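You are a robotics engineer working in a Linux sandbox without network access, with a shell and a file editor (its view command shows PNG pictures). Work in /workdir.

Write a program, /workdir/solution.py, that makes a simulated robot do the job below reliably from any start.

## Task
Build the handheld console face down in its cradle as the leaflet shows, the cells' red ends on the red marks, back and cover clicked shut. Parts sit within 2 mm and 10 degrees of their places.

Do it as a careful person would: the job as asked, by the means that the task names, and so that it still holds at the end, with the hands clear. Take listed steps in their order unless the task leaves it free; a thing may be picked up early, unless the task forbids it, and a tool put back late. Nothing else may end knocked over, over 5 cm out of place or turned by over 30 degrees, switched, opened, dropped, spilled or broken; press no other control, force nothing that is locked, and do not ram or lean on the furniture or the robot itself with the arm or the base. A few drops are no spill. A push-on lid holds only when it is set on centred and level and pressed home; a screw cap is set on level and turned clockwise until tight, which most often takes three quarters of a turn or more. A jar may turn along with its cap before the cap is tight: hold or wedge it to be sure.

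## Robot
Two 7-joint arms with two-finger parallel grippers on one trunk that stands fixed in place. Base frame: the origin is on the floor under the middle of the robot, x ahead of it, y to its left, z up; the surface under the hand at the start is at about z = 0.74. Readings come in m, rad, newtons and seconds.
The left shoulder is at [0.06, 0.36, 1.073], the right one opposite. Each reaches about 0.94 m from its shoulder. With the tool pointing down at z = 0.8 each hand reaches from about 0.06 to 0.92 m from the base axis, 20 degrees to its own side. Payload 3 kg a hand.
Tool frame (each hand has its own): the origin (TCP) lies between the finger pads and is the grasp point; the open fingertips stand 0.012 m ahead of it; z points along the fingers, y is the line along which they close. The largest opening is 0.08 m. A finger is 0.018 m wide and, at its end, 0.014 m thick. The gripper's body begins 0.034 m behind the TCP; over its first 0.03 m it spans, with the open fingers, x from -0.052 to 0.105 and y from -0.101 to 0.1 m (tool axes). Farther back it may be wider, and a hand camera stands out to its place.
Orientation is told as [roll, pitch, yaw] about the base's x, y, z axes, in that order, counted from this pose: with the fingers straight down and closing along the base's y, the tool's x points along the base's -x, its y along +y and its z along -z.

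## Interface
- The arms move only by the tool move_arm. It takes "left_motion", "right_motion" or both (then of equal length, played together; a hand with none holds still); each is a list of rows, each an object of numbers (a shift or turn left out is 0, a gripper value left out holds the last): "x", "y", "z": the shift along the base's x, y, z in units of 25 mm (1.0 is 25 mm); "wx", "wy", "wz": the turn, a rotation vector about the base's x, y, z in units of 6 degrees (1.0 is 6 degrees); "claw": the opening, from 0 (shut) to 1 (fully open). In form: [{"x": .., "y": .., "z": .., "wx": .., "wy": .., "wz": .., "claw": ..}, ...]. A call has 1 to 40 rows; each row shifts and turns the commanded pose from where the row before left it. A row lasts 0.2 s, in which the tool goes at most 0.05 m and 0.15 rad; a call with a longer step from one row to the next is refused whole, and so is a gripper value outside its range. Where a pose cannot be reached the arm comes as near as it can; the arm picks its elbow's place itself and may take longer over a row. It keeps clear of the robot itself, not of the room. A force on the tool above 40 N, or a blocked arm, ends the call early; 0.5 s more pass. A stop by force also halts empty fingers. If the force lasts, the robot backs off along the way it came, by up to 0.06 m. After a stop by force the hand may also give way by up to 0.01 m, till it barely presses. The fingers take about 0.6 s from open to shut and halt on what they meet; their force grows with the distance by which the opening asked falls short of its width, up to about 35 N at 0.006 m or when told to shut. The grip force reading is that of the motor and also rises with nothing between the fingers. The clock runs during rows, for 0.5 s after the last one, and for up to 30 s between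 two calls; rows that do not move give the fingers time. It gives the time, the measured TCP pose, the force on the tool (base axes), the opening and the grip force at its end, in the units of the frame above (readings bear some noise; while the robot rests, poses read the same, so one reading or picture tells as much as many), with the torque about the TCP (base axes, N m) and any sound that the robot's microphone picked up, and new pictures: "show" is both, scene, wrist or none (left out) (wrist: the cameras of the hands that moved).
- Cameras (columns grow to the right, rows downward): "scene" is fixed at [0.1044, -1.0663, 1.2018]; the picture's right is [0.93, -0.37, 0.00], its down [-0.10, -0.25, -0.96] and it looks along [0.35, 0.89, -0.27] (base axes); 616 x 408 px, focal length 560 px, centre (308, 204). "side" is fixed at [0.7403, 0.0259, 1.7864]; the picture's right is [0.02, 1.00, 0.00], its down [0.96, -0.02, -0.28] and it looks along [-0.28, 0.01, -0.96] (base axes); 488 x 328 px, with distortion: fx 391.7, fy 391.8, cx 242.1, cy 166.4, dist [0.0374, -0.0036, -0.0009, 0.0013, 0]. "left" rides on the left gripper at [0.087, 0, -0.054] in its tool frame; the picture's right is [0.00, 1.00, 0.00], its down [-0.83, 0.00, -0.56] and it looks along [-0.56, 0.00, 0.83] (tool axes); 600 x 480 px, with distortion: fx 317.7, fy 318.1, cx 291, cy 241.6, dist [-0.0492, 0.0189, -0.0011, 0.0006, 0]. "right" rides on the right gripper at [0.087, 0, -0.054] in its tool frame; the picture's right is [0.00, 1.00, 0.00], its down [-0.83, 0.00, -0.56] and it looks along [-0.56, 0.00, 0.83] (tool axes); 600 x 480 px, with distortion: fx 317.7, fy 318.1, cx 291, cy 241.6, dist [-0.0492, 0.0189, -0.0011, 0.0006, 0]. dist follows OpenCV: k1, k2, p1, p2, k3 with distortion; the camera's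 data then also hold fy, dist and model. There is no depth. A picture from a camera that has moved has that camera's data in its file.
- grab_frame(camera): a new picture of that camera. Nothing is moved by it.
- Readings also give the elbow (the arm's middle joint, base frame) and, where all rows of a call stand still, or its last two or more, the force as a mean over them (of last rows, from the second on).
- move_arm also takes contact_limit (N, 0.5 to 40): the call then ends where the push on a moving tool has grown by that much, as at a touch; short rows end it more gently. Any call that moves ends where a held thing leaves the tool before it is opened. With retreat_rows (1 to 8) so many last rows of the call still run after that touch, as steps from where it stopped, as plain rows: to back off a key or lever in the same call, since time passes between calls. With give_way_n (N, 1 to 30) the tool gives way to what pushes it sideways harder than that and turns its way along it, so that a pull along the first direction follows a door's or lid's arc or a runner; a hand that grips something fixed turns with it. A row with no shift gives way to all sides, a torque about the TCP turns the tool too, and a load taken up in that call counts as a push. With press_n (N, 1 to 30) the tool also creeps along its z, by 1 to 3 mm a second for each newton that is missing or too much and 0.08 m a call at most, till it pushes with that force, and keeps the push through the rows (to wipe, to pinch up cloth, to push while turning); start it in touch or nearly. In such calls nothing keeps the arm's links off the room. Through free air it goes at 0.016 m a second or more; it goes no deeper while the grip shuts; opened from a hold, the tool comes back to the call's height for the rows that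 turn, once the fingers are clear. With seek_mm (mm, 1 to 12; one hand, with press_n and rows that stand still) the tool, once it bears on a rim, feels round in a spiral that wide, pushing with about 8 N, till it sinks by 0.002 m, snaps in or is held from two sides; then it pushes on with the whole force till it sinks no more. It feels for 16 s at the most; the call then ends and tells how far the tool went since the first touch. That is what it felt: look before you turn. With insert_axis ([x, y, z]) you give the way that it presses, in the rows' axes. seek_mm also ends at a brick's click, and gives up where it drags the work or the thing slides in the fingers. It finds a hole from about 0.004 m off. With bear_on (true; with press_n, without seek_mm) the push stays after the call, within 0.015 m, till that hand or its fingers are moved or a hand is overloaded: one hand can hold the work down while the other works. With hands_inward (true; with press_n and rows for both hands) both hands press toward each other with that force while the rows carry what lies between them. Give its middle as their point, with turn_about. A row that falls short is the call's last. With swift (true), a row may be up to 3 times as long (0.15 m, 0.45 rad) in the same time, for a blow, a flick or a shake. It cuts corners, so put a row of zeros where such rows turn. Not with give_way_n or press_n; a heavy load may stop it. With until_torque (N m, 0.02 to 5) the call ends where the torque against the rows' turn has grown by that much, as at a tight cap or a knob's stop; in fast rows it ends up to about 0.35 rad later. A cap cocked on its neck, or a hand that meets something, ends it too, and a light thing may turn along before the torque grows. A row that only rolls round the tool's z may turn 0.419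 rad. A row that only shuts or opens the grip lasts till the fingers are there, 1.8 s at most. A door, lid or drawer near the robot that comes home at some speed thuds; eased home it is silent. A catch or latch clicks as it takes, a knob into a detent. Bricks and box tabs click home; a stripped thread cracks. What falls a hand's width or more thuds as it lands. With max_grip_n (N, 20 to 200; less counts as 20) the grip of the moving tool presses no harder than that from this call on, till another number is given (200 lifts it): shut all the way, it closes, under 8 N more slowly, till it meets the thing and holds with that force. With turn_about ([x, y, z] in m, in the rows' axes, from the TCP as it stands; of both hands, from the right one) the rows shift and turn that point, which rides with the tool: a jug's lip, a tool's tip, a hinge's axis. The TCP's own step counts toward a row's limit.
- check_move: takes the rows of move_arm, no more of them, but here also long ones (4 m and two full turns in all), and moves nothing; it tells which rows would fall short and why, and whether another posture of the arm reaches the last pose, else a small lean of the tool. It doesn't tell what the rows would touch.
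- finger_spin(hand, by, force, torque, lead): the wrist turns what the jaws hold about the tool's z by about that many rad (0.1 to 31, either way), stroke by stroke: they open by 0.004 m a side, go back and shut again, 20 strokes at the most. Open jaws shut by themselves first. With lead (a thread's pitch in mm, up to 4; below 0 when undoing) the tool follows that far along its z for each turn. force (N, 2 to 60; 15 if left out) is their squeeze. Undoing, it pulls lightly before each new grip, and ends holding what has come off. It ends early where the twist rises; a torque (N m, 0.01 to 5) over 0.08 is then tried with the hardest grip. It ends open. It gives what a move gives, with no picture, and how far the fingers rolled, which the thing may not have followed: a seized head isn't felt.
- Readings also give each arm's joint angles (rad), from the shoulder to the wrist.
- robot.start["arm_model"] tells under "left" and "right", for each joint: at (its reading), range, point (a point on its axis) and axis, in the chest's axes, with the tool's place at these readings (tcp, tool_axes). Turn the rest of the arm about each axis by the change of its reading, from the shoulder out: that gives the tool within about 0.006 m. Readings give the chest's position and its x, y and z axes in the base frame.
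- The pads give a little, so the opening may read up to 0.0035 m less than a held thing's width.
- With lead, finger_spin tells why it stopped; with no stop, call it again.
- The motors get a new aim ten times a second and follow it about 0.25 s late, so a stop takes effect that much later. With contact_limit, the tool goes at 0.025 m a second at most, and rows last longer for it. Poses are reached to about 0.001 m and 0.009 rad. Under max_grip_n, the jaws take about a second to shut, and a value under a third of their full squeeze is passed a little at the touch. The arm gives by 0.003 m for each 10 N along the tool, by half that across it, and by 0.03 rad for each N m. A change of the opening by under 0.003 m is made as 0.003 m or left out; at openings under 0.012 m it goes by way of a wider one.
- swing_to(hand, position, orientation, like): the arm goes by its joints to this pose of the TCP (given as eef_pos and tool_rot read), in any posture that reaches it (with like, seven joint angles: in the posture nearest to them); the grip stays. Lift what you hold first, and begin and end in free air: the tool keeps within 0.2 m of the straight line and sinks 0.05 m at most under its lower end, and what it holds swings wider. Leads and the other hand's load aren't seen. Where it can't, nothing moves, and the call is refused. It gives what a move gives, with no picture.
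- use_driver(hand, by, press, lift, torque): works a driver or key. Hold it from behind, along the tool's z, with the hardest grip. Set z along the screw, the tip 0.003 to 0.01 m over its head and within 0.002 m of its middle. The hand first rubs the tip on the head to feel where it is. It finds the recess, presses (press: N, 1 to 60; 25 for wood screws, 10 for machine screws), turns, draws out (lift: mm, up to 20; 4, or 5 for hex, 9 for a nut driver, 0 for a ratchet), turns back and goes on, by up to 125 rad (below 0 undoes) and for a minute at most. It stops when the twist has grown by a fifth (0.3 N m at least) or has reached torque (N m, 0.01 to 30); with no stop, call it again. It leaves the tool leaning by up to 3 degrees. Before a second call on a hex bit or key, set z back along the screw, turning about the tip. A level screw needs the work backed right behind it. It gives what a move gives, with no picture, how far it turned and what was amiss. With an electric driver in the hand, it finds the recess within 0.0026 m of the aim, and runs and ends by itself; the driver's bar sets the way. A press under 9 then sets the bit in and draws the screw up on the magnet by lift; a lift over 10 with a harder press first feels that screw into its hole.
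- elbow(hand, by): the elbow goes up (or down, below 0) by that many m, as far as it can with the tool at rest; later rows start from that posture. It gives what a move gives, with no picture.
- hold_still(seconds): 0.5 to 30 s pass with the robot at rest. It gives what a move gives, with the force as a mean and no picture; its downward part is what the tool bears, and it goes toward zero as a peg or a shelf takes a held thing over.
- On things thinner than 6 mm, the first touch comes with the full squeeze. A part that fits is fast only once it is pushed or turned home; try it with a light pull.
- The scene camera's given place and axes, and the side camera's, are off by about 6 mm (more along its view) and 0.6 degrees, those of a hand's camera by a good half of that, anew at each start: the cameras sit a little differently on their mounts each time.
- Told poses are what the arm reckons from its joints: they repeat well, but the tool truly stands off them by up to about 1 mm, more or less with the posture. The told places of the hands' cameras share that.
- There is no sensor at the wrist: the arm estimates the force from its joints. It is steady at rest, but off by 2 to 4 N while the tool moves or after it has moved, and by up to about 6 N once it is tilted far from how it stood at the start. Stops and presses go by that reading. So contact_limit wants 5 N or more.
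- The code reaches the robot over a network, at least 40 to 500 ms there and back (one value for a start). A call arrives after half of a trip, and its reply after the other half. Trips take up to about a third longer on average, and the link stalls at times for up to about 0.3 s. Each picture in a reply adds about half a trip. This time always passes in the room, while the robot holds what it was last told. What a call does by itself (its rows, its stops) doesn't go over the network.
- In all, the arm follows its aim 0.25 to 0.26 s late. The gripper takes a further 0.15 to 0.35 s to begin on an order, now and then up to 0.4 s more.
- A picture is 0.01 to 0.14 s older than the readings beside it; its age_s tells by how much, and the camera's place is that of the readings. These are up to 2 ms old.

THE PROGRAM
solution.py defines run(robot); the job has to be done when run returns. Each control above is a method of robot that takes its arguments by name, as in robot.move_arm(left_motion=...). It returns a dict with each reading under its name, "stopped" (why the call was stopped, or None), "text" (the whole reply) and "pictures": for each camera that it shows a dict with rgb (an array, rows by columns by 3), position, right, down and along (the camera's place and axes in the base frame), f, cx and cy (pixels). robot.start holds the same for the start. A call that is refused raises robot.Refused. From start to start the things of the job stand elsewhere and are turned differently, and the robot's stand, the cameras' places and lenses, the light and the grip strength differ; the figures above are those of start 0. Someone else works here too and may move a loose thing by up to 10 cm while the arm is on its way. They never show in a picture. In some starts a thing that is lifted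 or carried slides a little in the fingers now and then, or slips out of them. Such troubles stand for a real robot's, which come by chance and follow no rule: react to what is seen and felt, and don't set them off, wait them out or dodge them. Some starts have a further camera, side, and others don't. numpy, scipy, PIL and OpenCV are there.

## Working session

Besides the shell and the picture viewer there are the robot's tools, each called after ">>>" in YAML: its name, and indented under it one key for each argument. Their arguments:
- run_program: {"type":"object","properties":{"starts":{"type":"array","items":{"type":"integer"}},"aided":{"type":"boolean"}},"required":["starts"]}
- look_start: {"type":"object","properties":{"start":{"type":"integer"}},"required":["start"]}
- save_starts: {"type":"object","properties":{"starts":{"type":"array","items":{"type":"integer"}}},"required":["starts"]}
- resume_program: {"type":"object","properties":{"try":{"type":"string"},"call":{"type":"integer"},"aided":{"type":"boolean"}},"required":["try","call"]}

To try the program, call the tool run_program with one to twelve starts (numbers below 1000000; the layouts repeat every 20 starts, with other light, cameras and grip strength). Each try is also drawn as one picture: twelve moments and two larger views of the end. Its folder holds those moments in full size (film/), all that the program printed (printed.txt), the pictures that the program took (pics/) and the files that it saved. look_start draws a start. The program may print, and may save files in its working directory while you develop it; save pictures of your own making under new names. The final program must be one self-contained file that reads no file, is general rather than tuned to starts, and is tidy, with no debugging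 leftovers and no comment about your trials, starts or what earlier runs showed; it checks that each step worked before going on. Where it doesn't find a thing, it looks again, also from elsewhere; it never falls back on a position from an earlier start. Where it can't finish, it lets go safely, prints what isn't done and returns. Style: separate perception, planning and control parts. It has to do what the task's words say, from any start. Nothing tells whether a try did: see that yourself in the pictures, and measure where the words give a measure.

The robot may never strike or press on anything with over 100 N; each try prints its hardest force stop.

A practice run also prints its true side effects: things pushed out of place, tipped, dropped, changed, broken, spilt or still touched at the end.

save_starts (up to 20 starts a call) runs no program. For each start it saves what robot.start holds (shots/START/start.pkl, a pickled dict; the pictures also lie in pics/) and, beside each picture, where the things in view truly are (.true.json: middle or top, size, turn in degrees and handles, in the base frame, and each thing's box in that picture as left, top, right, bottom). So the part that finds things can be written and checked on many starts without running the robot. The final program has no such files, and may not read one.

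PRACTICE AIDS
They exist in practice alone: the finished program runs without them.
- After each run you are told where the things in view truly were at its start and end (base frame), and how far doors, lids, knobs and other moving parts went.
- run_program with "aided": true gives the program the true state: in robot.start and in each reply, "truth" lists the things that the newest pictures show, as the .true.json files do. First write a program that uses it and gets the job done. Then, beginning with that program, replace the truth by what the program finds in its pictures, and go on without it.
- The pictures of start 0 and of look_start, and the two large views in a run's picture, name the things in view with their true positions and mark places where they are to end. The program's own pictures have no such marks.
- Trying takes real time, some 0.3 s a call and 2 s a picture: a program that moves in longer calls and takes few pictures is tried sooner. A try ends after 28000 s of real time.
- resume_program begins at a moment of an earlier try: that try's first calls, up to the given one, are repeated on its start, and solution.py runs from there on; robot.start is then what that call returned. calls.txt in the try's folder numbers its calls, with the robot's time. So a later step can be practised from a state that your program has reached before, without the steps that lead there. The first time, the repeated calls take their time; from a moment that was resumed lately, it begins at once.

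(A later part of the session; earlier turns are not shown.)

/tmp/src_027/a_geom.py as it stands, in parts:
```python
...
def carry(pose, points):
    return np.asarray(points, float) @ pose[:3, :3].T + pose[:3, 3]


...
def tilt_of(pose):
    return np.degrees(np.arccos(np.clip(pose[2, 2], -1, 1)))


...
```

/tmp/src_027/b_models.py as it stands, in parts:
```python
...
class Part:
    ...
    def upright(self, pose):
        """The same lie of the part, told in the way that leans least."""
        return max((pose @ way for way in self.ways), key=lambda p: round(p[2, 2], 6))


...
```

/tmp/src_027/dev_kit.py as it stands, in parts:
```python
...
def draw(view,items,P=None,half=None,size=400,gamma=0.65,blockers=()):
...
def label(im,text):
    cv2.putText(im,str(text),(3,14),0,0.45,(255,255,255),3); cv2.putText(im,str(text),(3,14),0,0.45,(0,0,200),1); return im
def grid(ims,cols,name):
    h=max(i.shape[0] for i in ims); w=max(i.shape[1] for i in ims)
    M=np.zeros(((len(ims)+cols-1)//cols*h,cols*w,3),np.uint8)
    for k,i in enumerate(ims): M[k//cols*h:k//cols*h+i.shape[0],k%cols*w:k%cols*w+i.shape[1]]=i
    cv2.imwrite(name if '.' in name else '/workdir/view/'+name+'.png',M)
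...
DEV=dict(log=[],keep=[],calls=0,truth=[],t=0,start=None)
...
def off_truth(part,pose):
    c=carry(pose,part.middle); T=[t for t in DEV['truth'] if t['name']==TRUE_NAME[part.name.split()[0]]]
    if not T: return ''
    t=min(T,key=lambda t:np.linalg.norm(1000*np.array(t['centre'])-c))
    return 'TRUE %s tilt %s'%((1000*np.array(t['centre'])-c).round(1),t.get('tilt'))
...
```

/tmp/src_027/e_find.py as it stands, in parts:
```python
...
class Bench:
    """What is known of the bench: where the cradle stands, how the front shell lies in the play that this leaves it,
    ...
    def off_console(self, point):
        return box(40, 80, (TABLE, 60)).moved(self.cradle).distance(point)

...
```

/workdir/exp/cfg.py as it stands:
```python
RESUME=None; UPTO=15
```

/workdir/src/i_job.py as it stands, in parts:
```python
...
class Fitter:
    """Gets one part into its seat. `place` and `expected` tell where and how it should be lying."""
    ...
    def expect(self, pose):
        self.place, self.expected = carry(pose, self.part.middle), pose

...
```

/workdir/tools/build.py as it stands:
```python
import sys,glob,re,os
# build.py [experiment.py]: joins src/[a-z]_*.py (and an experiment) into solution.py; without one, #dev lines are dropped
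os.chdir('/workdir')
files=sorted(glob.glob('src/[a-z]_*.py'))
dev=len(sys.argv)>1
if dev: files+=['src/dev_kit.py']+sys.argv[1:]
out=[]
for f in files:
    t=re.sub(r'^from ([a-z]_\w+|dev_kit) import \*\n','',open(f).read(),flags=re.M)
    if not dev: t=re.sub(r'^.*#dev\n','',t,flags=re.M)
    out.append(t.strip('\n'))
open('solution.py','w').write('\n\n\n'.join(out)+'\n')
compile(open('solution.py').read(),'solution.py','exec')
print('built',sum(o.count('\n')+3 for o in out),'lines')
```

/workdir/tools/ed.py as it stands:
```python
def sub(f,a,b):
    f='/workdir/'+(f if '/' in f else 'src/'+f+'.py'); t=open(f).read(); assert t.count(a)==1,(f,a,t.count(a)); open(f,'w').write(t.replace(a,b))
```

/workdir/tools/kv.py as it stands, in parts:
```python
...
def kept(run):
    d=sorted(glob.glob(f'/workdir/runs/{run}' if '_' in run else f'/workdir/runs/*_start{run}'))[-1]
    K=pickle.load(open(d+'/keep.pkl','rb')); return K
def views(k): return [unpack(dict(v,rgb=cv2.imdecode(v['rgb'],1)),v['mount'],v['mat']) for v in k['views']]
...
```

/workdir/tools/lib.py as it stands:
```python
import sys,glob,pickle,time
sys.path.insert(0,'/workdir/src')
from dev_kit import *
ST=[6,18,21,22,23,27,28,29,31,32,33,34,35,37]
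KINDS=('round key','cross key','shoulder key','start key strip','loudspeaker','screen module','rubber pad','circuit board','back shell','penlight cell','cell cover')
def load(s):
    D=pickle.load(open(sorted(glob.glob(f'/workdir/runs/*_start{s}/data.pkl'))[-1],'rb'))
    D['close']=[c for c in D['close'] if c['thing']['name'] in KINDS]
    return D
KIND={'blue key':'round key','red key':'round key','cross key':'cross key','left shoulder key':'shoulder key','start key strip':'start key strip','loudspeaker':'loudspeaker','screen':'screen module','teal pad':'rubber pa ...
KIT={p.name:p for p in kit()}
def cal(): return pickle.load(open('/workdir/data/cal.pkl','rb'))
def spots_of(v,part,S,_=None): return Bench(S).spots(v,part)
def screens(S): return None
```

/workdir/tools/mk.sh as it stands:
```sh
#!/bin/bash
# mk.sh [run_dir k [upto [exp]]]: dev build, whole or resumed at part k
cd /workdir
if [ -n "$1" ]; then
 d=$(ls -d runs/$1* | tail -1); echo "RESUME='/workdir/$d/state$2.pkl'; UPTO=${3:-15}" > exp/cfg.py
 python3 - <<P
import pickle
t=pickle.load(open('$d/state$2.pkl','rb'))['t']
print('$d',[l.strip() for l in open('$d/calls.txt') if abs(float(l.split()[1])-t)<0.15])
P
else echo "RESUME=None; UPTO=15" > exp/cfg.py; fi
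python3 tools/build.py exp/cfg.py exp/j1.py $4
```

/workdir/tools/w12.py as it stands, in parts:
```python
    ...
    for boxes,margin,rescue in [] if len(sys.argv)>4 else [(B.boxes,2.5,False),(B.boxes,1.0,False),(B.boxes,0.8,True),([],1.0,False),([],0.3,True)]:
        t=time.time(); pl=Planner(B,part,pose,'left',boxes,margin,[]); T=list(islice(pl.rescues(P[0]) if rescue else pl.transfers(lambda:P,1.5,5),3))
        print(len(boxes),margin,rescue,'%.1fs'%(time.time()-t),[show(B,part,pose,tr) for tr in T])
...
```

```bash
cd /workdir; cat > exp/fs.py <<'E'
# dev only: the first Fitter begins as after a move, with the part's place told in the shell's axes
real_init=Fitter.__init__
def init(self,scout,part):
    real_init(self,scout,part)
    if not DEV.get('fs'):
        DEV['fs']=1; self.moves=1; self.place=carry(self.bench.shell,FS)
Fitter.__init__=init
E
cp exp/fs.py exp/fs1.py; echo "FS=(-27,0,8)" >> exp/fs1.py; tools/mk.sh 027_start57 5 6 exp/fs1.py
```

```text
runs/027_start57 ['185 502.9 s move_arm']
built 2220 lines
```

>>> resume_program:
  try: "027_start57"
  call: 206
  aided: true

```text
start 57: the program ran to its end; ended at 613 s after 16 calls; force stops 0; side effects: none; picture: runs/028_start57/film.png
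truly, at the start (base frame, m): cross key middle [0.506, -0.028, 0.759], turned 140.0 degrees; round key middle [0.465, 0.309, 0.759], turned -32.0 degrees; round key middle [0.459, 0.279, 0.759], turned 55.0 degrees; start key strip middle [0.509, -0.21, 0.759], turned -57.0 degrees; shoulder key middle [0.512, 0.124, 0.759], turned -46.0 degrees; shoulder key middle [0.435, -0.275, 0.744], turned 175.0 degrees; rubber pad middle [0.622, -0.089, 0.764], turned -90.0 degrees; rubber pad middle [0.622, -0.189, 0.764], turned -90.0 degrees; screen module middle [0.707, -0.099, 0.764], turned -90.0 degrees; loudspeaker middle [0.623, -0.265, 0.758], turned 52.0 degrees; circuit board middle [0.592, 0.321, 0.767], turned -90.0 degrees; back shell middle [0.697, 0.321, 0.765], turned -90.0 degrees; penlight cell middle [0.496, 0.266, 0.766], turned -90.0 degrees; penlight cell middle [0.496, 0.176, 0.766], turned -90.0 degrees; cell cover middle [0.473, 0.365, 0.763], turned 167.0 degrees; phono plug middle [0.599, -0.385, 0.746], turned -90.0 degrees
truly, at the end (base frame, m): cross key middle [0.641, 0.038, 0.763], turned -179.0 degrees; round key middle [0.648, 0.154, 0.763], turned -30.0 degrees; round key middle [0.635, 0.138, 0.763], turned 42.0 degrees; start key strip middle [0.61, 0.091, 0.763], turned -89.0 degrees; shoulder key middle [0.676, 0.037, 0.768], turned -89.0 degrees; shoulder key middle [0.675, 0.146, 0.768], turned -90.0 degrees; rubber pad middle [0.622, -0.089, 0.764], turned -90.0 degrees; rubber pad middle [0.622, -0.189, 0.764], turned -90.0 degrees; screen module middle [0.707, -0.099, 0.764], turned -90.0 degrees; loudspeaker middle [0.623, -0.265, 0.758], turned 52.0 degrees; circuit board middle [0.592, 0.321, 0.767], turned -90.0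 degrees; back shell middle [0.697, 0.321, 0.765], turned -90.0 degrees; penlight cell middle [0.496, 0.266, 0.766], turned -90.0 degrees; penlight cell middle [0.496, 0.176, 0.766], turned -90.0 degrees; cell cover middle [0.473, 0.365, 0.763], turned 167.0 degrees; patch lead middle [0.506, -0.475, 0.743]
6 parts, t 612.7 setbacks 0
```

```bash
cd /workdir; cat runs/028_start57/log.txt | cut -c1-170; cp exp/fs.py exp/fs1.py; echo "FS=(-47,-72,0)" >> exp/fs1.py; tools/mk.sh 027_start59 0 1 exp/fs1.py
```

```text
 555.0 START KEY STRIP
 563.9    shell [-0.23  0.43 -0.12 -0.02  0.07  0.31] 0.45
 563.9   CHECK [-0.63 -0.67  3.13] [-0.4  7.3 -0.4] 0.17 col 0.78 TRUE [-1.3 -0.   5.4] tilt 25
 581.2   seen left [-26.2  -0.3   3. ] tilt 22 doubt 0.43 sup 0.66 worth 2.65 n4 TRUE [-0.2  0.3  0.3] tilt 25
 596.0    touched [-0.54 -0.56  0.09] [-2.7  1.9  4.9]
 606.5    shell [-0.03  0.64 -0.15 -0.05  0.06  0.31] 0.46
 606.5   CHECK [ 0.04 -0.07  0.17] [-0.  -0.5  0.7] 0.74 col 1.00 TRUE [-0.5 -0.2  0.4] tilt 0
runs/027_start59 ['39 133.1 s move_arm']
built 2220 lines
```

>>> resume_program:
  try: "027_start59"
  call: 54
  aided: true

```text
start 59: the program ran to its end; ended at 478 s after 97 calls; force stops 0; side effects: none; picture: runs/029_start59/film.png
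truly, at the start (base frame, m): cross key middle [0.481, -0.192, 0.759], turned -146.0 degrees; round key middle [0.467, 0.064, 0.759], turned 150.0 degrees; round key middle [0.563, -0.166, 0.759], turned -40.0 degrees; start key strip middle [0.568, -0.059, 0.759], turned -118.0 degrees; shoulder key middle [0.579, -0.275, 0.759], turned -3.0 degrees; shoulder key middle [0.512, -0.364, 0.759], turned 88.0 degrees; rubber pad middle [0.622, -0.239, 0.764], turned -90.0 degrees; rubber pad middle [0.622, -0.339, 0.764], turned -90.0 degrees; screen module middle [0.707, -0.249, 0.764], turned -90.0 degrees; loudspeaker middle [0.617, -0.174, 0.758], turned -154.0 degrees; circuit board middle [0.592, 0.171, 0.767], turned -90.0 degrees; back shell middle [0.697, 0.171, 0.765], turned -90.0 degrees; penlight cell middle [0.496, 0.116, 0.766], turned -90.0 degrees; penlight cell middle [0.496, 0.026, 0.766], turned -90.0 degrees; cell cover middle [0.452, 0.281, 0.762], turned 138.0 degrees; front shell middle [0.637, -0.059, 0.77], turned -90.0 degrees
truly, at the end (base frame, m): cross key middle [0.481, -0.192, 0.759], turned -146.0 degrees; round key middle [0.467, 0.064, 0.759], turned 150.0 degrees; round key middle [0.635, -0.013, 0.763], turned -49.0 degrees; start key strip middle [0.568, -0.059, 0.759], turned -118.0 degrees; shoulder key middle [0.579, -0.275, 0.759], turned -3.0 degrees; shoulder key middle [0.512, -0.364, 0.759], turned 88.0 degrees; rubber pad middle [0.622, -0.239, 0.764], turned -90.0 degrees; rubber pad middle [0.622, -0.339, 0.764], turned -90.0 degrees; screen module middle [0.707, -0.249, 0.764], turned -90.0 degrees; loudspeaker middle [0.617, -0.174, 0.758], turned -154.0 degrees; circuit board middle [0.592, 0.171, 0.767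], turned -90.0 degrees; back shell middle [0.697, 0.171, 0.765], turned -90.0 degrees; penlight cell middle [0.496, 0.116, 0.766], turned -90.0 degrees; penlight cell middle [0.496, 0.026, 0.766], turned -90.0 degrees; cell cover middle [0.452, 0.281, 0.762], turned 138.0 degrees; patch lead middle [0.506, 0.501, 0.743]
1 parts, t 478.1 setbacks 0
```

```bash
cd /workdir; cat runs/029_start59/log.txt | cut -c1-170; tools/mk.sh 027_start48 5 6
```

```text
 170.2 BLUE KEY
 184.4   seen right [-46.9 -70.3  -2.2] tilt 74 doubt 0.10 sup 0.44 worth 1.21 n4 TRUE [-0.2 -0.3  0.8] tilt 77
 184.4   plan DRAG right [-22.   0.   0.] lean 0
 224.6    touched [0.48 0.2  0.3 ] [-0.2 -0.4  7.1]
 224.6    drawing [-22.   0.   0.] [-0.2 -0.4  7.1]
 227.8    drawn [0.8 0.4 0.9]
 240.5   seen right [-47.8 -69.   -2.1] tilt 75 doubt 0.45 sup 0.35 worth 0.84 n3 TRUE [-0.1 -0.5  0.7] tilt 77
 246.4   nothing at [-0.  0. 12.]
 249.4   nothing at [ -75.3  -108.04    1.  ]
 288.1   seen left [-47.9 -68.5  -1.8] tilt 77 doubt 0.43 sup 0.38 worth 0.96 n5 TRUE [-0.1 -1.   0.5] tilt 77
 322.5   plan DRAG right [-20.33  -8.42   0.  ] lean 0
 333.9    touched [ 0.2  -0.33  0.04] [-0.2 -0.9  6.3]
 333.9    drawing [-20.33  -8.42   0.  ] [-0.2 -0.9  6.3]
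 336.9    drawn [0.3 0.5 1.2]
 347.1   seen right [-56.2 -68.5  -1.9] tilt 76 doubt 0.08 sup 0.46 worth 1.83 n3 TRUE [-0.2  0.1  0.6] tilt 77
 347.1   plan restage right w 10 open 14 lean 14>0 yaw -175>-165 drop 0.0 tcp [-5.6 11.7  5. ]  
 364.7    refined [ 0.21  0.38  0.   -0.   -0.    0.36] 0.25
 372.3    settle 2 [-0.48 -0.48 -0.16] [-0.11 -0.21 -0.1 ]
 373.9    gripped 9.0 of 10.0 22.1
 375.5    lifted [-0.   -0.45 -1.08 -0.29 -0.   -0.03] 0.26 9.0
 379.9    down [-0.12 -0.52  0.5  -0.15  0.08  0.02] [-0.6  1.2  3.1] entry 0.5 drop 0.0
 392.3   seen right [-141.5  -45.4   -1.1] tilt 76 doubt 0.12 sup 0.43 worth 1.34 n3 TRUE [ 0.3 -0.1 -0.2] tilt 77
 392.3   plan restage right w 13 open 22 lean 28>48 yaw 105>-15 drop 0.0 tcp [ 7.1 -3.  15.9]  
 401.8    refined [ 0.53 -0.73 -0.01  0.    0.    0.04] 0.62
 405.1    settle 0 [-0.28  0.53 -0.34] [ 0.    0.01 -0.18]
 407.1    gripped 11.9 of 13.0 15.4
 408.7    lifted [-0.01 -0.2  -1.75 -0.12  0.   -0.13] 0.61 11.9
 419.1    down [ 0.27 -0.21  1.88  0.18 -0.03  0.1 ] [0.  0.2 5.5] entry 1.3 drop 1.3
 429.9   seen right [-149.4  -40.8   -6.2] tilt 0 doubt 0.10 sup 0.64 worth 3.89 n3 TRUE [ 0.5 -0.3  0.1] tilt 0
 429.9   plan SEAT right w 13 open 22 lean 0>0 yaw 162>158 drop 3.7 tcp [ 0.   0.  19.8]  
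 437.0    shell [ 0.47  0.1   0.61 -0.16 -0.06  0.01] 0.53
 442.2    refined [-0.04  0.49  0.    0.    0.    0.  ] 0.60
 447.4    settle 2 [-0.64 -0.09  0.3 ] [ 0.11 -0.04  0.01]
 449.7    gripped 12.2 of 13.0 15.4
 451.3    lifted [ 0.01 -0.21 -0.29 -0.21 -0.15  0.  ] 0.62 11.9
 454.2    hover [-0.05  0.01 -0.08 -0.04 -0.52  0.  ] 0.59 11.9
 459.1    settle 4 [ 0.   -0.09  0.11] [-0.11 -0.03 -0.01]
 459.9    hover [ 0.05  0.08 -0.01 -0.38  0.01 -0.  ] 0.59 11.9
 461.0    down [-0.11 -0.05  8.11 -0.11 -0.03 -0.01] [0.9 0.3 1.5] entry 8.9 drop 8.1
 472.4    shell [ 0.32 -0.05  0.04 -0.26  0.13 -0.1 ] 0.49
 472.4   CHECK [-0.44  0.18 -0.52] [ 1.5  0.8 -0.2] 0.69 col 1.00 TRUE [-0.1 -0.4  0.1] tilt 0
runs/027_start48 ['351 991.1 s move_arm']
built 2210 lines
```

>>> resume_program:
  try: "027_start48"
  call: 351
  aided: true

```text
start 48: the program ran to its end; ended at 1224 s after 73 calls; force stops 0; side effects: none; picture: runs/030_start48/film.png
truly, at the start (base frame, m): cross key middle [0.443, -0.073, 0.751], turned -87.0 degrees; round key middle [0.565, 0.132, 0.759], turned -105.0 degrees; round key middle [0.528, -0.02, 0.759], turned 158.0 degrees; start key strip middle [0.48, -0.331, 0.744], turned -41.0 degrees; shoulder key middle [0.428, 0.137, 0.745], turned -82.0 degrees; shoulder key middle [0.585, -0.18, 0.759], turned -172.0 degrees; rubber pad middle [0.622, -0.139, 0.764], turned -90.0 degrees; rubber pad middle [0.622, -0.239, 0.764], turned -90.0 degrees; screen module middle [0.707, -0.149, 0.764], turned -90.0 degrees; loudspeaker middle [0.72, -0.296, 0.758], turned 81.0 degrees; circuit board middle [0.592, 0.271, 0.767], turned -90.0 degrees; back shell middle [0.706, 0.362, 0.765], turned 104.0 degrees; penlight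 cell middle [0.496, 0.216, 0.766], turned -90.0 degrees; penlight cell middle [0.496, 0.126, 0.766], turned -90.0 degrees; cell cover middle [0.579, 0.41, 0.759], turned -7.0 degrees; phono plug middle [0.599, -0.435, 0.746], turned -90.0 degrees
truly, at the end (base frame, m): cross key middle [0.641, -0.013, 0.763], turned -90.0 degrees; round key middle [0.648, 0.103, 0.763], turned -127.0 degrees; round key middle [0.635, 0.087, 0.763], turned 166.0 degrees; start key strip middle [0.61, 0.041, 0.763], turned 90.0 degrees; shoulder key middle [0.676, 0.094, 0.768], turned -90.0 degrees; shoulder key middle [0.675, -0.013, 0.768], turned -89.0 degrees; rubber pad middle [0.622, -0.139, 0.764], turned -90.0 degrees; rubber pad middle [0.622, -0.239, 0.764], turned -90.0 degrees; screen module middle [0.707, -0.149, 0.764], turned -90.0 degrees; loudspeaker middle [0.72, -0.296, 0.758], turned 81.0 degrees; circuit board middle [0.592, 0.271, 0.767], turned -90.0 degrees; back shell middle [0.706, 0.362, 0.765], turned 104.0 degrees; penlight cell middle [0.496, 0.216, 0.766], turned -90.0 degrees; penlight cell middle [0.496, 0.126, 0.766], turned -90.0 degrees; cell cover middle [0.579, 0.41, 0.759], turned -7.0 degrees; patch lead middle [0.506, -0.525, 0.743]
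6 parts, t 1223.6 setbacks 0
```

```bash
cd /workdir; cat runs/030_start48/log.txt | cut -c1-170
```

```text
 991.1 START KEY STRIP
1005.0   seen left [-152.3 -368.2  -17.2] tilt 75 doubt 0.08 sup 0.52 worth 1.69 n3 TRUE [ 0.  -0.6  1.3] tilt 74
1040.0   plan DRAG right [ -0. -22.   0.] lean 0
1051.1      >> stopped in row 7 (right hand): the force on the tool changed by as much as was asked; the commanded pose now lies on the row's line, as far along as the to
1051.1    touched [-0.   -0.55  0.64] [1.  0.8 1.6]
1052.9    drawing [ -0. -22.   0.] [0.2 1.  3.9]
1056.2    drawn [-2.5  1.9  3.2]
1066.8   seen right [-145.8 -374.   -16.1] tilt 76 doubt 0.13 sup 0.58 worth 2.76 n3 TRUE [0.6 0.3 0.3] tilt 74
1066.8   plan rescue right w 1.3 open 10.3 lean 16>16 yaw 140>140 drop 0.0 tcp [15.6 -5.4  9.4]  tight
1096.8    refined [ 0.2  -0.47  0.01  0.   -0.   -0.85] 0.32
1103.6    settle 1 [-0.05 -0.07 -0.13] [ 0.16 -0.07 -0.07]
1105.3    gripped 0.8 of 1.3 19.7
1107.0    lifted [ 0.    0.22  0.52  0.04 -0.03  0.24] 0.31 0.8
1112.4    down [ 0.47 -0.12  0.2  -0.13  0.12  0.12] [0.7 1.5 1.5] entry 0.5 drop 0.0
1124.2   seen right [-105.3 -196.6   -3. ] tilt 75 doubt 0.13 sup 0.43 worth 1.52 n3 TRUE [ 0.6 -0.1  0.6] tilt 74
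1130.5   plan restage left w 32 open 41 lean 45>30 yaw -131>-105 drop 0.0 tcp [10.4 -0.  15.2]  
1139.8    refined [ 0.48  0.75 -0.    0.   -0.   -0.12] 0.45
1143.2    settle 0 [-0.12  0.16 -0.27] [ 0.22 -0.06  0.12]
1145.2    gripped 31.2 of 32.0 17.5
1147.0    lifted [ 0.01 -0.09  0.01  0.48  0.03 -0.39] 0.44 31.2
1154.6    down [-0.63 -0.46  1.12 -0.24 -0.23 -0.1 ] [-0.6 -0.2  2.4] entry 0.9 drop 0.9
1167.7   seen left [-109.1 -190.2   -5.5] tilt 0 doubt 0.11 sup 0.58 worth 3.48 n3 TRUE [ 0.3 -0.1  0.4] tilt 0
1167.7   plan SEAT left w 9 open 18 lean 0>0 yaw 165>-90 drop 9.5 tcp [ 0.   0.  19.8]  
1174.1    shell [ 0.02 -0.08  0.25  0.11  0.1  -0.22] 0.49
1181.2    refined [ 0.37 -0.41 -0.    0.    0.   -0.  ] 0.67
1185.4    settle 1 [ 0.02  0.33 -0.2 ] [ 0.04 -0.31  0.04]
1187.5    gripped 8.2 of 9.0 21.3
1189.2    lifted [ 0.   -0.07  0.11 -0.11 -0.07 -0.05] 0.24 8.2
1195.2    hover [-0.09  0.19 -0.06 -1.74 -0.77  0.32] 0.55 8.2
1205.7    settle 8 [0.12 0.26 0.31] [ 0.1   0.3  -0.27]
1206.6    hover [ 0.01 -0.3  -0.01  0.57 -0.47  0.61] 0.53 8.2
1206.6    down [ 0.22  0.23  9.99  0.1   0.19 -0.28] [-1.5 -0.8 -0.2] entry 9.6 drop 9.6
1217.9    shell [ 0.04 -0.33 -0.06  0.05 -0.05 -0.18] 0.51
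1217.9   CHECK [-0.17 -0.43  0.1 ] [0.2 1.3 0.5] 0.74 col 1.00 TRUE [ 0.5 -0.2  1. ] tilt 0
```

```bash
cd /workdir/tools; export OMP_NUM_THREADS=1; Q=1 python3 lg.py 027_start50 3 | cut -c1-1500; python3 w8.py loud,shoulder,blue,cross,start
```

```text
== 027_start50
1918.4 LOUDSPEAK: restR 0>0 d0.0 SEATR 0>0 d5.7 [DROP [-37.  28.  33.]] [SETBACK dropped] seen(-61,28,2 t180 s0.61 w3.3) restR 24>48 d0.0 seen(-112,-28,2 t180 s0.65 w4.1) restR 36>48 d0.0 seen(-115,-37,2 t180 s0.71 w4.4) restR 36>48 d0.0 seen(-116,-47,2 t180 s0.71 w4.3) restR 36>48 d0.0 seen(-116,-50,2 t180 s0.71 w4.6) restR 36>48 d0.0 seen(-115,-57,2 t180 s0.74 w4.3) restR 36>48 d0.0 seen(-104,-66,2 t180 s0.71 w4.5) restR 36>48 d0.0 LIFT[-0.01, 0.01, -1.21, -0.45, 0.15, 0.33, 0.23] seen(-107,-68,2 t180 s0.80 w4.7) restR 36>48 d0.0 seen(-107,-67,2 t180 s0.68 w4.5) restR 36>48 d0.0 seen(-104,-68,2 t180 s0.78 w4.6) restR 36>48 d0.0 seen(-106,-68,2 t180 s0.70 w4.4) restR 36>48 d0.0
blue key: 75 [w13 22>48 bite+0.0 d0.0] 6->0 1s
blue key: 180 [w9 30>48 bite+0.0 d0.0] 102->76 [w13 28>48 bite+0.0 d0.0] 0->0 3s
cross key: 180 [w23 30>54 bite+0.0 d0.0] 96->71 [w28 47>24 bite+0.0 d0.0] 0->0 3s
cross key: 71 [w28 47>24 bite+0.0 d0.0] 0->0 0s
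cross key: 68 [w28 50>18 bite+0.0 d0.0] 0->0 0s
left shoulder key: 90 [w31 30>42 bite+0.0 d0.7] 18->0 0s
left shoulder key: 90 [w26 36>42 bite+0.0 d0.0] 12->0 0s
left shoulder key: 173 [w26 47>30 bite+0.0 d0.0] 96->90 [w26 48>30 bite+0.0 d0.0] 12->0 1s
start key strip: 77 [w32 47>30 bite+0.0 d0.0] 0->0 0s
start key strip: 180 [w25 30>48 bite+0.0 d0.2] 102->77 [w32 29>42 bite+0.0 d0.0] 6->0 1s
start key strip: 138 [w32 48>30 bite+0.0 d0.0] 60->77 [w32 29>42 bite+0.0 d0.0] 6->0 1s
start key strip: 28 [w32 28>0 bite+0.0 d0.0] 0->0 0s
start key strip: 68 [w9 50>18 bite+0.0 d0.0] 0->0 0s
loudspeaker: 113 [w18 29>48 bite+0.0 d0.0] 36->0 1s
loudspeaker: 180 [w18 36>48 bite+0.0 d0.0] 96->113 [w18 47>30 bite+0.0 d0.0] 36->0 3s
```

```bash
cd /workdir/tools; export OMP_NUM_THREADS=1; cat > /tmp/e.py <<'E'
from ed import sub
sub('f_plan','''    It keeps the fingers a margin from the fixed things and the boxes, and shuns the hand's poses that have failed.
    """

    def __init__(self, bench, part, pose, side, boxes, margin, failed):
        self.bench, self.part, self.pose, self.side, self.failed = bench, part, pose, side, failed
''','''    It keeps the fingers a margin from the fixed things and the boxes. It shuns the hand's poses that have failed,
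    and the tilts at which the part has been set down before.
    """

    def __init__(self, bench, part, pose, side, boxes, margin, failed, tilts):
        self.bench, self.part, self.pose, self.side, self.failed, self.tilts = bench, part, pose, side, failed, tilts
''')
sub('f_plan','''+ 0.02 * (lean + abs(puts)) + 4 * roll
''','''+ 0.02 * (lean + abs(puts)) + 4 * roll
                costs += 3 * (lies > 3) * sum(abs(lies - tilt) < 9 for tilt in self.tilts)
''')
sub('i_job','''boxes, margin, self.failed)''','''boxes, margin, self.failed, self.tilts)''')
sub('i_job','''        self.clicked, self.failed, self.dragged_to = False, [], []
''','''        self.clicked, self.failed, self.tilts, self.dragged_to = False, [], [], []
''')
sub('i_job','''        self.expect(goal)
        arm.let_go''','''        self.expect(goal)
        self.tilts.append(tilt_of(self.part.upright(goal)))
        arm.let_go''')
E
PYTHONPATH=. python3 /tmp/e.py; sed -i "s/margin,\[\])/margin,[],[])/" w12.py; sed -i "s/2.5,\[\])/2.5,[],[])/" w8.py; for r in 41 48 50 51 58; do python3 lg.py 027_start$r | grep -a "DROP" | tail -3 | cut -c1-900; echo; done
```

```text
148.5 BLUE KEY: [lost from sight at [-115.81 -333.6     1.  ]] [nothing at [-0.  0. 12.]] SEATR 0>0 d3.7 [DROP [-20. -51.  32.]] [SETBACK dropped] seen(-16,3,7 t76 s0.39 w1.1) [SETBACK no grasp was found] seen(-16,3,7 t76 s0.42 w1.5) rescR 29>29 d0.0 NOBOX seen(-154,-7,-2 t76 s0.49 w2.1) restR 28>48 d0.0 SEATR 0>0 d3.7 CHECK(-0.3,0.3,-0.1|1,4,0|0.65)
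468.7 RED KEY: SEATR 0>0 d9.0 [DROP [-54.  27.  33.]] [SETBACK dropped] restR 0>0 d0.0 SEATR 0>0 d9.0 CHECK(0.3,0.7,-0.0|2,-0,-0|0.67)
611.0 CROSS KEY: SEATR 0>0 d9.0 [DROP [ -0. -64.  32.]] [SETBACK dropped] CHECK(0.1,0.1,0.2|1,-1,-0|0.20) seen(-92,-44,-3 t90 s0.19 w-1.4) [nothing at [-75.43 -86.6    1.  ]] [nothing at [-85.9  -45.91   1.  ]] seen(-122,-242,-1 t90 s0.10 w-1.5) seen(-143,179,8 t52 s0.26 w-2.2) seen(-137,92,6 t41 s0.09 w-3.1) seen(-81,-45,0 t90 s0.09 w-2.2) [nothing at [-75.57 -87.05   1.  ]] seen(-141,96,4 t0 s0.05 w-3.2) seen(-141,186,2 t0 s0.08 w-3.0) seen(-123,-241,-0 t90 s0.10 w-1.9) [nothing at [-85.42 -43.55   1.  ]] seen(-94,-45,-0 t90 s0.14 w-1.6) [nothing at [-72.39 -88.82   1.  ]] seen(-121,-240,0 t90 s0.15 w-1.4) seen(-134,88,4 t53 s0.12 w-3.5) seen(-137,179,8 t51 s0.25 w-2.7) [nothing at [-85.41 -43.72   1.  ]]

378.9 LEFT SHOU: SEATR 0>0 d4.0 [DROP [ 16. -13.  32.]] [SETBACK dropped] seen(19,-12,3 t124 s0.37 w0.2) [nothing at [ 0.06 -0.4  12.33]] seen(-208,96,-10 t180 s0.55 w3.4) restR 24>48 d0.0 seen(-134,-19,-1 t90 s0.47 w2.8) restR 42>30 d0.0 seen(-131,-20,4 t180 s0.55 w3.4) [cannot follow right] restL 54>30 d0.0 seen(-133,-14,-1 t90 s0.42 w1.9) restR 30>42 d1.0 SEATR 0>0 d4.0 CHECK(0.3,-0.2,0.1|0,-0,-0|0.54)
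694.5 RIGHT SHO: [nothing at [-238.54  -68.55  -13.  ]] [nothing at [  72.88 -155.76    1.  ]] seen(-145,181,12 t130 s0.33 w-0.5) [lost from sight at [   4.3  -283.53    1.  ]] restR 0>0 d0.0 tight LIFT[0.0, 0.25, -0.65, 0.0, -0.46, 0.16, 0.2] SEATR 0>0 d0.0 REF[-1.13, 0.9, -0.0, -0.0, -0.0, 0.08, 0.01] [SETBACK the part is not where it was] SEATR 0>0 d0.0 [DROP [-43. -85.  33.]] [SETBACK dropped] SEATL 0>0 d0.0 CHECK(-0.0,-0.2,-0.0|-0,0,1|0.47)

572.4 RIGHT SHO: seen(-199,-154,-15 t93 s0.53 w2.9) restR 15>30 d0.0 seen(-151,-100,-1 t90 s0.47 w2.4) restR 48>30 d0.0 SEATR 0>0 d0.0 [DROP [ 26. -57.  33.]] [SETBACK dropped] CHECK(0.1,-0.0,6.2|0,-3,0|0.15) seen(17,-26,7 t95 s0.30 w0.0) [nothing at [-0.26  0.03 12.31]] seen(-145,180,12 t130 s0.37 w-0.1) [SHORT right [438.2 226.5 843.4] [-0.35  3.1  -1.1   1.95 -0.81 -1.48] -2 [1.197, 1.115, -0.202, 0.894, -0.161, 1.588, -0.613]] seen(-144,89,15 t140 s0.36 w-0.2) seen(112,-371,-23 t61 s0.11 w-2.2) seen(-40,464,-14 t90 s0.33 w-0.0) seen(26,-20,9 t85 s0.38 w0.3) restR 11>48 d0.0 tight REF[0.3, 0.02, 0.01, -0.0, 0.0, 0.22, 0.3] [SETBACK the fingers did not close on the part] seen(16,-23,10 t94 s0.35 w0.4) [nothing at [-0.26  0.03 12.31]] [nothing at [45.85 68.54  1.  ]] [nothing at [  72.79 -156.68    1.  ]] [nothing at [ 115.65 -367.99  -13.  ]] seen(-144,180,14 t138 s0.36 w-0.4) seen(16,
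1667.0 START KEY: SEATR 0>0 d9.5 [DROP [-35. -21.  32.]] [SETBACK dropped] CHECK(0.2,0.5,-0.2|-1,0,-1|0.13) seen(-26,-24,8 t67 s0.46 w1.8) rescR 17>17 d0.0 tight seen(-113,-62,-4 t75 s0.44 w1.8) restL 15>48 d0.0 SEATL 0>0 d9.5 CHECK(-0.0,-0.0,0.5|0,2,0|0.70)
1918.4 LOUDSPEAK: restR 0>0 d0.0 SEATR 0>0 d5.7 [DROP [-37.  28.  33.]] [SETBACK dropped] seen(-61,28,2 t180 s0.61 w3.3) restR 24>48 d0.0 seen(-112,-28,2 t180 s0.65 w4.1) restR 36>48 d0.0 seen(-115,-37,2 t180 s0.71 w4.4) restR 36>48 d0.0 seen(-116,-47,2 t180 s0.71 w4.3) restR 36>48 d0.0 seen(-116,-50,2 t180 s0.71 w4.6) restR 36>48 d0.0 seen(-115,-57,2 t180 s0.74 w4.3) restR 36>48 d0.0 seen(-104,-66,2 t180 s0.71 w4.5) restR 36>48 d0.0 LIFT[-0.01, 0.01, -1.21, -0.45, 0.15, 0.33, 0.23] seen(-107,-68,2 t180 s0.80 w4.7) restR 36>48 d0.0 seen(-107,-67,2 t180 s0.68 w4.5) restR 36>48 d0.0 seen(-104,-68,2 t180 s0.78 w4.6) restR 36>48 d0.0 seen(-106,-68,2 t180 s0.70 w4.4) restR 36>48 d0.0

373.6 LEFT SHOU: restL 48>48 d0.0 tight SEATL 10>10 d2.4 [DROP [-42.  18.  32.]] [SETBACK dropped] seen(-71,23,-6 t0 s0.41 w1.8) restL 0>0 d0.0 SEATL 10>10 d2.4 CHECK(0.2,-0.2,0.1|-0,-0,0|0.46)
587.2 RIGHT SHO: restR 0>0 d0.0 SEATR 0>0 d0.0 [DROP [-38. -43.  32.]] [SETBACK dropped] seen(-26,-43,5 t27 s0.22 w-1.0) [nothing at [  35.99 -122.39    1.  ]] seen(-187,-282,-11 t90 s0.11 w-0.8) seen(-140,182,11 t90 s0.40 w0.2) seen(-139,90,15 t134 s0.31 w-0.7) [nothing at [  42.62 -125.92    1.  ]] seen(-20,-45,10 t100 s0.35 w-0.4) seen(38,-119,-12 t81 s0.11 w-2.1) [nothing at [-189.05 -283.92  -13.  ]] seen(-145,180,14 t136 s0.33 w-0.7) [nothing at [  71.66 -221.88    1.  ]] seen(-144,90,14 t137 s0.32 w-0.7) seen(-20,-45,9 t90 s0.33 w0.0) [SETBACK no grasp was found] seen(-19,-44,11 t105 s0.32 w-0.6) seen(-12,-178,-41 t44 s0.00 w-0.8) [lost from sight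 at [-187.15 -277.04  -13.  ]] seen(-140,182,12 t90 s0.34 w-0.3) seen(-147,90,12 t120 s0.40 w0.1) [nothing at [-189.85  229.39  -13.  ]] seen(-30,-39,9 t90 s0.34 w-0.0) seen(39,-119,-11 t89 s0.09 w-2.0) [nothing at [-189.05 -283.77  -13. 

312.6 RED KEY: SEATL 0>0 d9.0 [DROP [10. 62. 19.]] [SETBACK dropped] CHECK(0.9,-1.4,-0.7|-7,-4,-0|0.23) seen(20,56,11 t99 s0.35 w0.2) [nothing at [-0.16 -0.41 11.96]] seen(-142,68,3 t0 s0.22 w-1.4) seen(-143,158,4 t0 s0.20 w-1.3) seen(96,299,-3 t0 s0.16 w-1.4) seen(101,339,8 t0 s0.16 w-1.8) seen(20,56,10 t90 s0.30 w0.8) [nothing at [-0.16 -0.41 11.96]] seen(-136,69,7 t61 s0.20 w-2.2) seen(-141,161,7 t90 s0.17 w-1.9) seen(97,298,-4 t0 s0.12 w-2.0) seen(101,338,-4 t0 s0.09 w-2.2) seen(20,56,11 t90 s0.28 w0.4) [SETBACK no grasp was found] seen(20,56,12 t100 s0.30 w0.2) [nothing at [-0.16 -0.41 11.96]] seen(-143,68,4 t0 s0.21 w-1.4) seen(-137,158,6 t49 s0.27 w-1.6) seen(98,297,-4 t0 s0.11 w-2.0) seen(100,340,24 t180 s0.18 w-1.7) seen(20,56,11 t99 s0.34 w0.4) [nothing at [-0.16 -0.41 11.96]] seen(-137,68,7 t59 s0.27 w-1.6) seen(-137,158,5 t48 s0.21 w-1.9) seen(97,298,-4 t0 s0.12 w-2.0) seen(1
1812.1 CROSS KEY: seen(-187,-282,-11 t65 s0.42 w1.7) restL 53>12 d0.0 SEATL 0>0 d9.0 [DROP [-39. -93.  33.]] [SETBACK dropped] seen(-39,-88,1 t42 s0.51 w1.9) restL 15>30 d0.0 >> stopped in row 9 (left hand): the held thing left the tool [SETBACK the part did not get where it should] SEATL 0>0 d9.0 CHECK(0.2,0.2,-0.3|-0,0,-0|0.69)
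1996.1 LEFT SHOU: seen(-200,-176,-12 t92 s0.54 w1.8) restL 17>0 d0.0 REF[0.2, -0.01, 0.0, 0.0, -0.0, -0.17, 0.33] seen(-130,-104,-0 t93 s0.53 w2.6) restR 27>42 d0.2 REF[0.35, -2.53, -0.01, -0.0, 0.0, -0.7, 0.39] seen(-112,-89,-6 t0 s0.40 w1.8) SEATL 0>0 d4.0 >> stopped in row 26 (left hand): the held thing left the tool [DROP [25. 42. 31.]] [SETBACK dropped] CHECK(-0.1,-0.2,2.4|-0,-6,1|0.15) seen(20,50,10 t112 s0.40 w0.5) [nothing at [-0.69  0.32 11.95]] SEATL 0>0 d9.2 CHECK(0.2,-0.2,0.0|-0,2,0|0.50)
```

```bash
cd /workdir/tools; export OMP_NUM_THREADS=1; cat > w13.py <<'E'
# draws in-console sightings of several runs: w13.py RUN:part:t ...
from kv import *
ims=[]
for a in sys.argv[1:]:
    run,name,t=a.split(':'); k=[k for k in kept(run) if k['tag'] in('seen','check') and name in k['part'] and k['t']>=float(t) and (k['tag']=='check')==(t[-1]=='.') and Bench(k['bench'][3]).off_console(k['pose'][:3,3])<10][0]
    part=KIT[k['part']]; DEV['truth']=k['truth']; print(a,k['t'],off_truth(part,k['pose']),tilt_of(k['pose']))
    V=views(k)
    for i,v in enumerate((V*2)[:4]): ims.append(label(draw(v,[(part.shape,k['pose'])] if i%2==0 else [],carry(k['pose'],part.middle),26,330),'%s %.0f'%(a,k['t'])))
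grid(ims,4,'kv')
E
python3 w13.py 027_start58:red:0 027_start51:right:0 027_start50:right:600 027_start48:left:0
```

```text
027_start58:red:0 386.5 TRUE [-0.2 -0.2 -0.4] tilt 98 98.62296814036988
027_start51:right:0 705.2 TRUE [ 0.  -1.5 -1.8] tilt 0 27.002718007442763
027_start50:right:600 758.9 TRUE [ 1.6 -0.8  2.6] tilt 85 94.84325053011453
027_start48:left:0 444.1 TRUE [ 1.1 -2.2  7.5] tilt 0 123.87863551534242
```

View /workdir/view/kv.png

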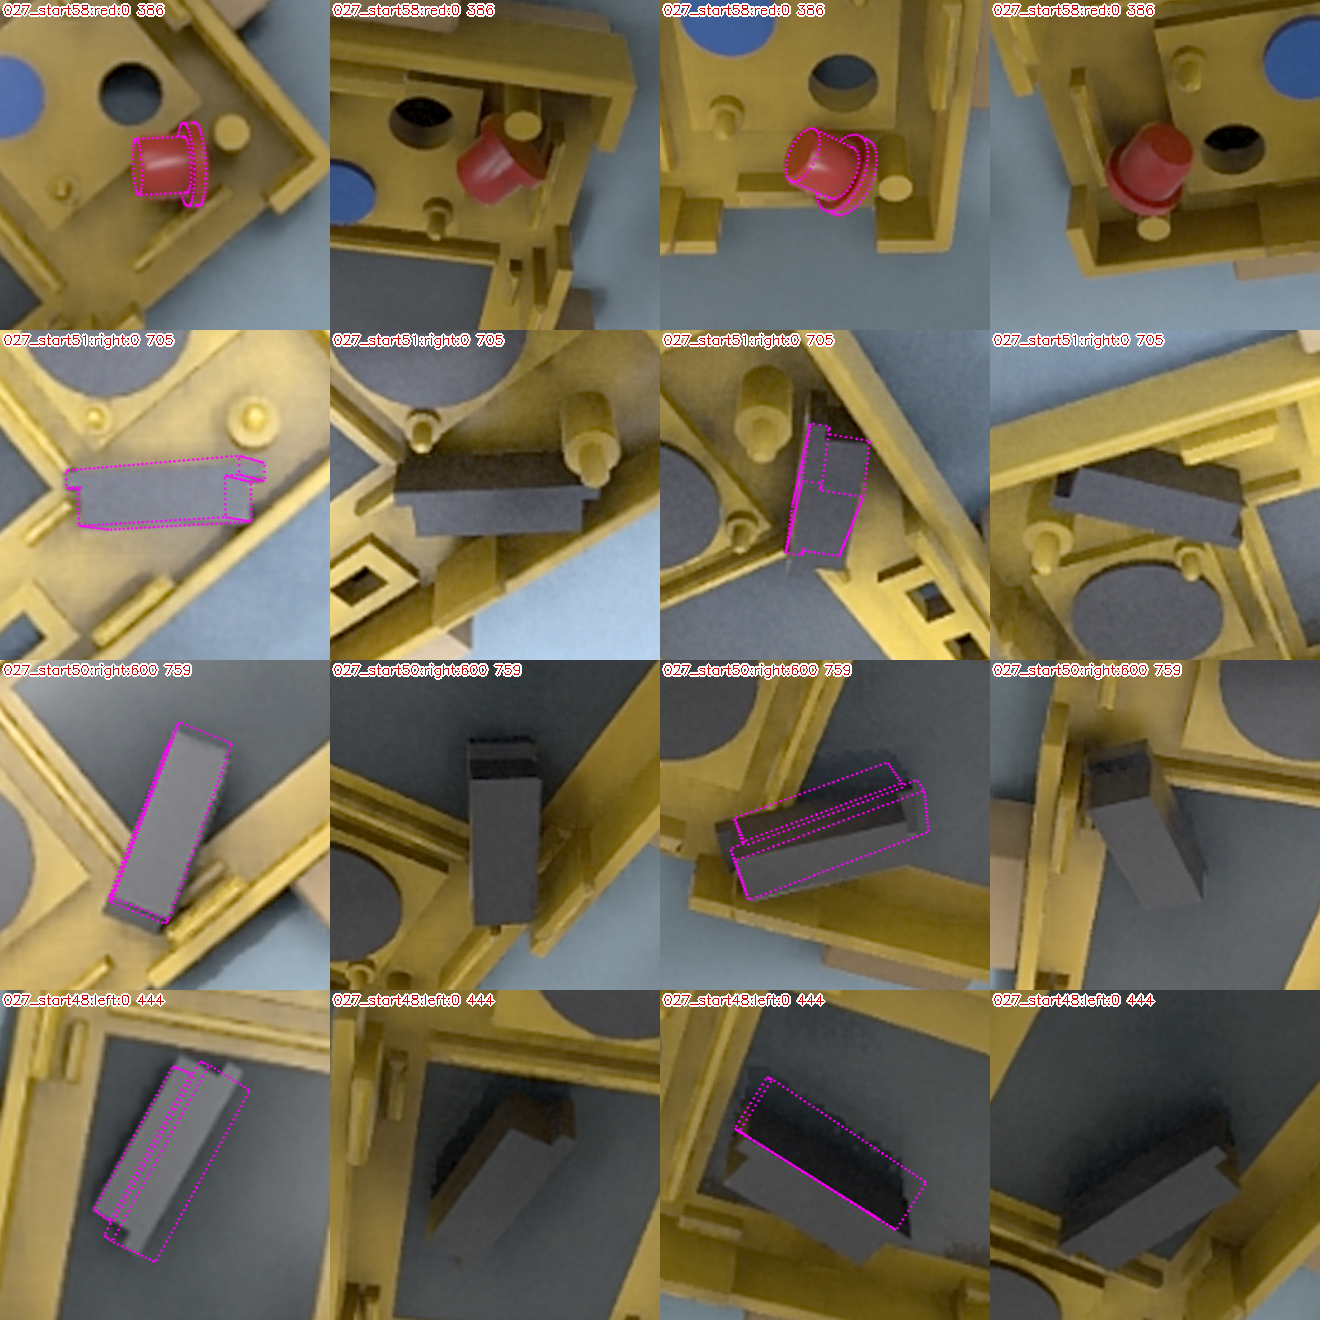

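```bash
cd /workdir/tools; export OMP_NUM_THREADS=1; cat w10.py; python3 - <<'E'
from kv import *
k=[k for k in kept('027_start51') if k['tag']=='seen' and 'right' in k['part'] and k['t']>700][0]
print([t for t in k['truth'] if t['name']=='shoulder key'])
E
```

```text
# regression of all near-console sightings: w10.py [run prefix...]
from w4 import *
from multiprocessing import Pool
import os
F='/workdir/data/near.pkl'
if len(sys.argv)>1 and sys.argv[1]=='gather':
    D=[]
    for d in sorted(glob.glob('/workdir/runs/02[4-9]*')+glob.glob('/workdir/runs/0[3-9]*')):
        for k in kept(d.split('/')[-1]) if os.path.exists(d+'/keep.pkl') else []:
            if k['tag'] in('seen','lost') and k.get('near') and k['truth']:
                part=KIT[k['part']]; T=[t for t in k['truth'] if t['name']==TRUE_NAME[part.name.split()[0]] and apart(1000*np.array(t['centre']),k['place'])<12+part.shape.radius/2]
                if T and not any(o['run']==d.split('/')[-1] and o['part']==k['part'] and o['truth'][0]['centre']==T[0]['centre'] and n>0 for n,o in enumerate([o for o in D if o['run']==d.split('/')[-1] and o['part']==k['part']])): D.append(dict(k,run=d.split('/')[-1],truth=T))
    pickle.dump(D,open(F,'wb')); print(len(D)); sys.exit()
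D=pickle.load(open(F,'rb'))
def one(i):
    k=D[i]; part=KIT[k['part']]; t0=time.time(); g,S=relocate(k,True); T=k['truth'][0]; t=T.get('tilt') or 0
    return i,sum(map(bool,S)),g and (tilt_of(g.pose),t,g.support,g.worth,np.linalg.norm(carry(g.pose,part.middle)-1000*np.array(T['centre'])),time.time()-t0)
I=[i for i,k in enumerate(D) if eval(sys.argv[1] if len(sys.argv)>1 else '1',dict(k=k,i=i,n=k['part']))]
with Pool(2) as p: R=p.map(one,I,1)
bad=0
for i,n,r in R:
    if r is None or abs(r[0]-r[1])>8 and 'cell' not in D[i]['part'] or r[2]+.1*r[3]<0.47 or r[4]>2.8: bad+=1; print(i,D[i]['run'],D[i]['part'],round(D[i]['t']),n,r and np.round(r,2))
print(len(R),'bad',bad,np.mean([r for _,_,r in R if r],0))
[{'name': 'shoulder key', 'centre': [0.776, -0.005, 0.768], 'size': [0.031, 0.009, 0.01], 'yaw': -90.0, 'tilt': 0, 'foot_top_z': [0.763, 0.773]}, {'name': 'shoulder key', 'centre': [0.712, -0.101, 0.768], 'size': [0.031, 0.009, 0.01], 'yaw': 53.0, 'tilt': 0, 'foot_top_z': [0.763, 0.773]}]
```

```bash
cd /workdir/tools; export OMP_NUM_THREADS=1; sed -i 's/    D=\[\]$/    D=[]/' w10.py; time python3 w10.py gather; time python3 w10.py
```

```text
96
25 026_start49 far cell 1432 4 [  0.   160.     0.43   3.33  19.16   7.37]
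58 027_start48 left shoulder key 444 3 [123.88   0.     0.37   0.21   7.9    7.46]
62 027_start50 right shoulder key 759 4 [94.84 85.    0.3   0.01  3.12  7.  ]
63 027_start50 right shoulder key 888 6 [85.34 85.    0.38  0.3   2.8  11.96]
64 027_start50 right shoulder key 961 5 [94.33 85.    0.35  0.43  2.69 13.57]
65 027_start50 right shoulder key 1429 2 [132.57   0.     0.33  -1.04  13.85  10.84]
69 027_start51 right shoulder key 705 4 [27.    0.    0.22 -0.97  2.33  7.13]
70 027_start51 right shoulder key 825 6 [99.66  0.    0.35 -0.44  1.81 10.01]
71 027_start51 right shoulder key 2206 1 [ 0.    0.    0.12 -0.67 16.75 15.36]
85 027_start58 red key 386 4 [98.55 98.    0.35  0.24  0.49  5.69]
86 027_start58 red key 494 6 [90.   98.    0.3   0.74  0.64  8.  ]
87 027_start58 red key 1355 6 [93.94 97.    0.36  0.44  0.24  9.28]
89 027_start58 left shoulder key 2150 4 [111.94 114.     0.4    0.48   1.59   6.89]
91 027_start58 right shoulder key 2441 5 [ 90.   113.     0.32   0.59   1.81  14.93]
96 bad 14 [41.79 47.75  0.5   2.8   1.43  7.62]
real	0m4.192s
user	0m1.121s
sys	0m1.885s

real	6m7.385s
user	12m3.428s
sys	0m0.439s
```

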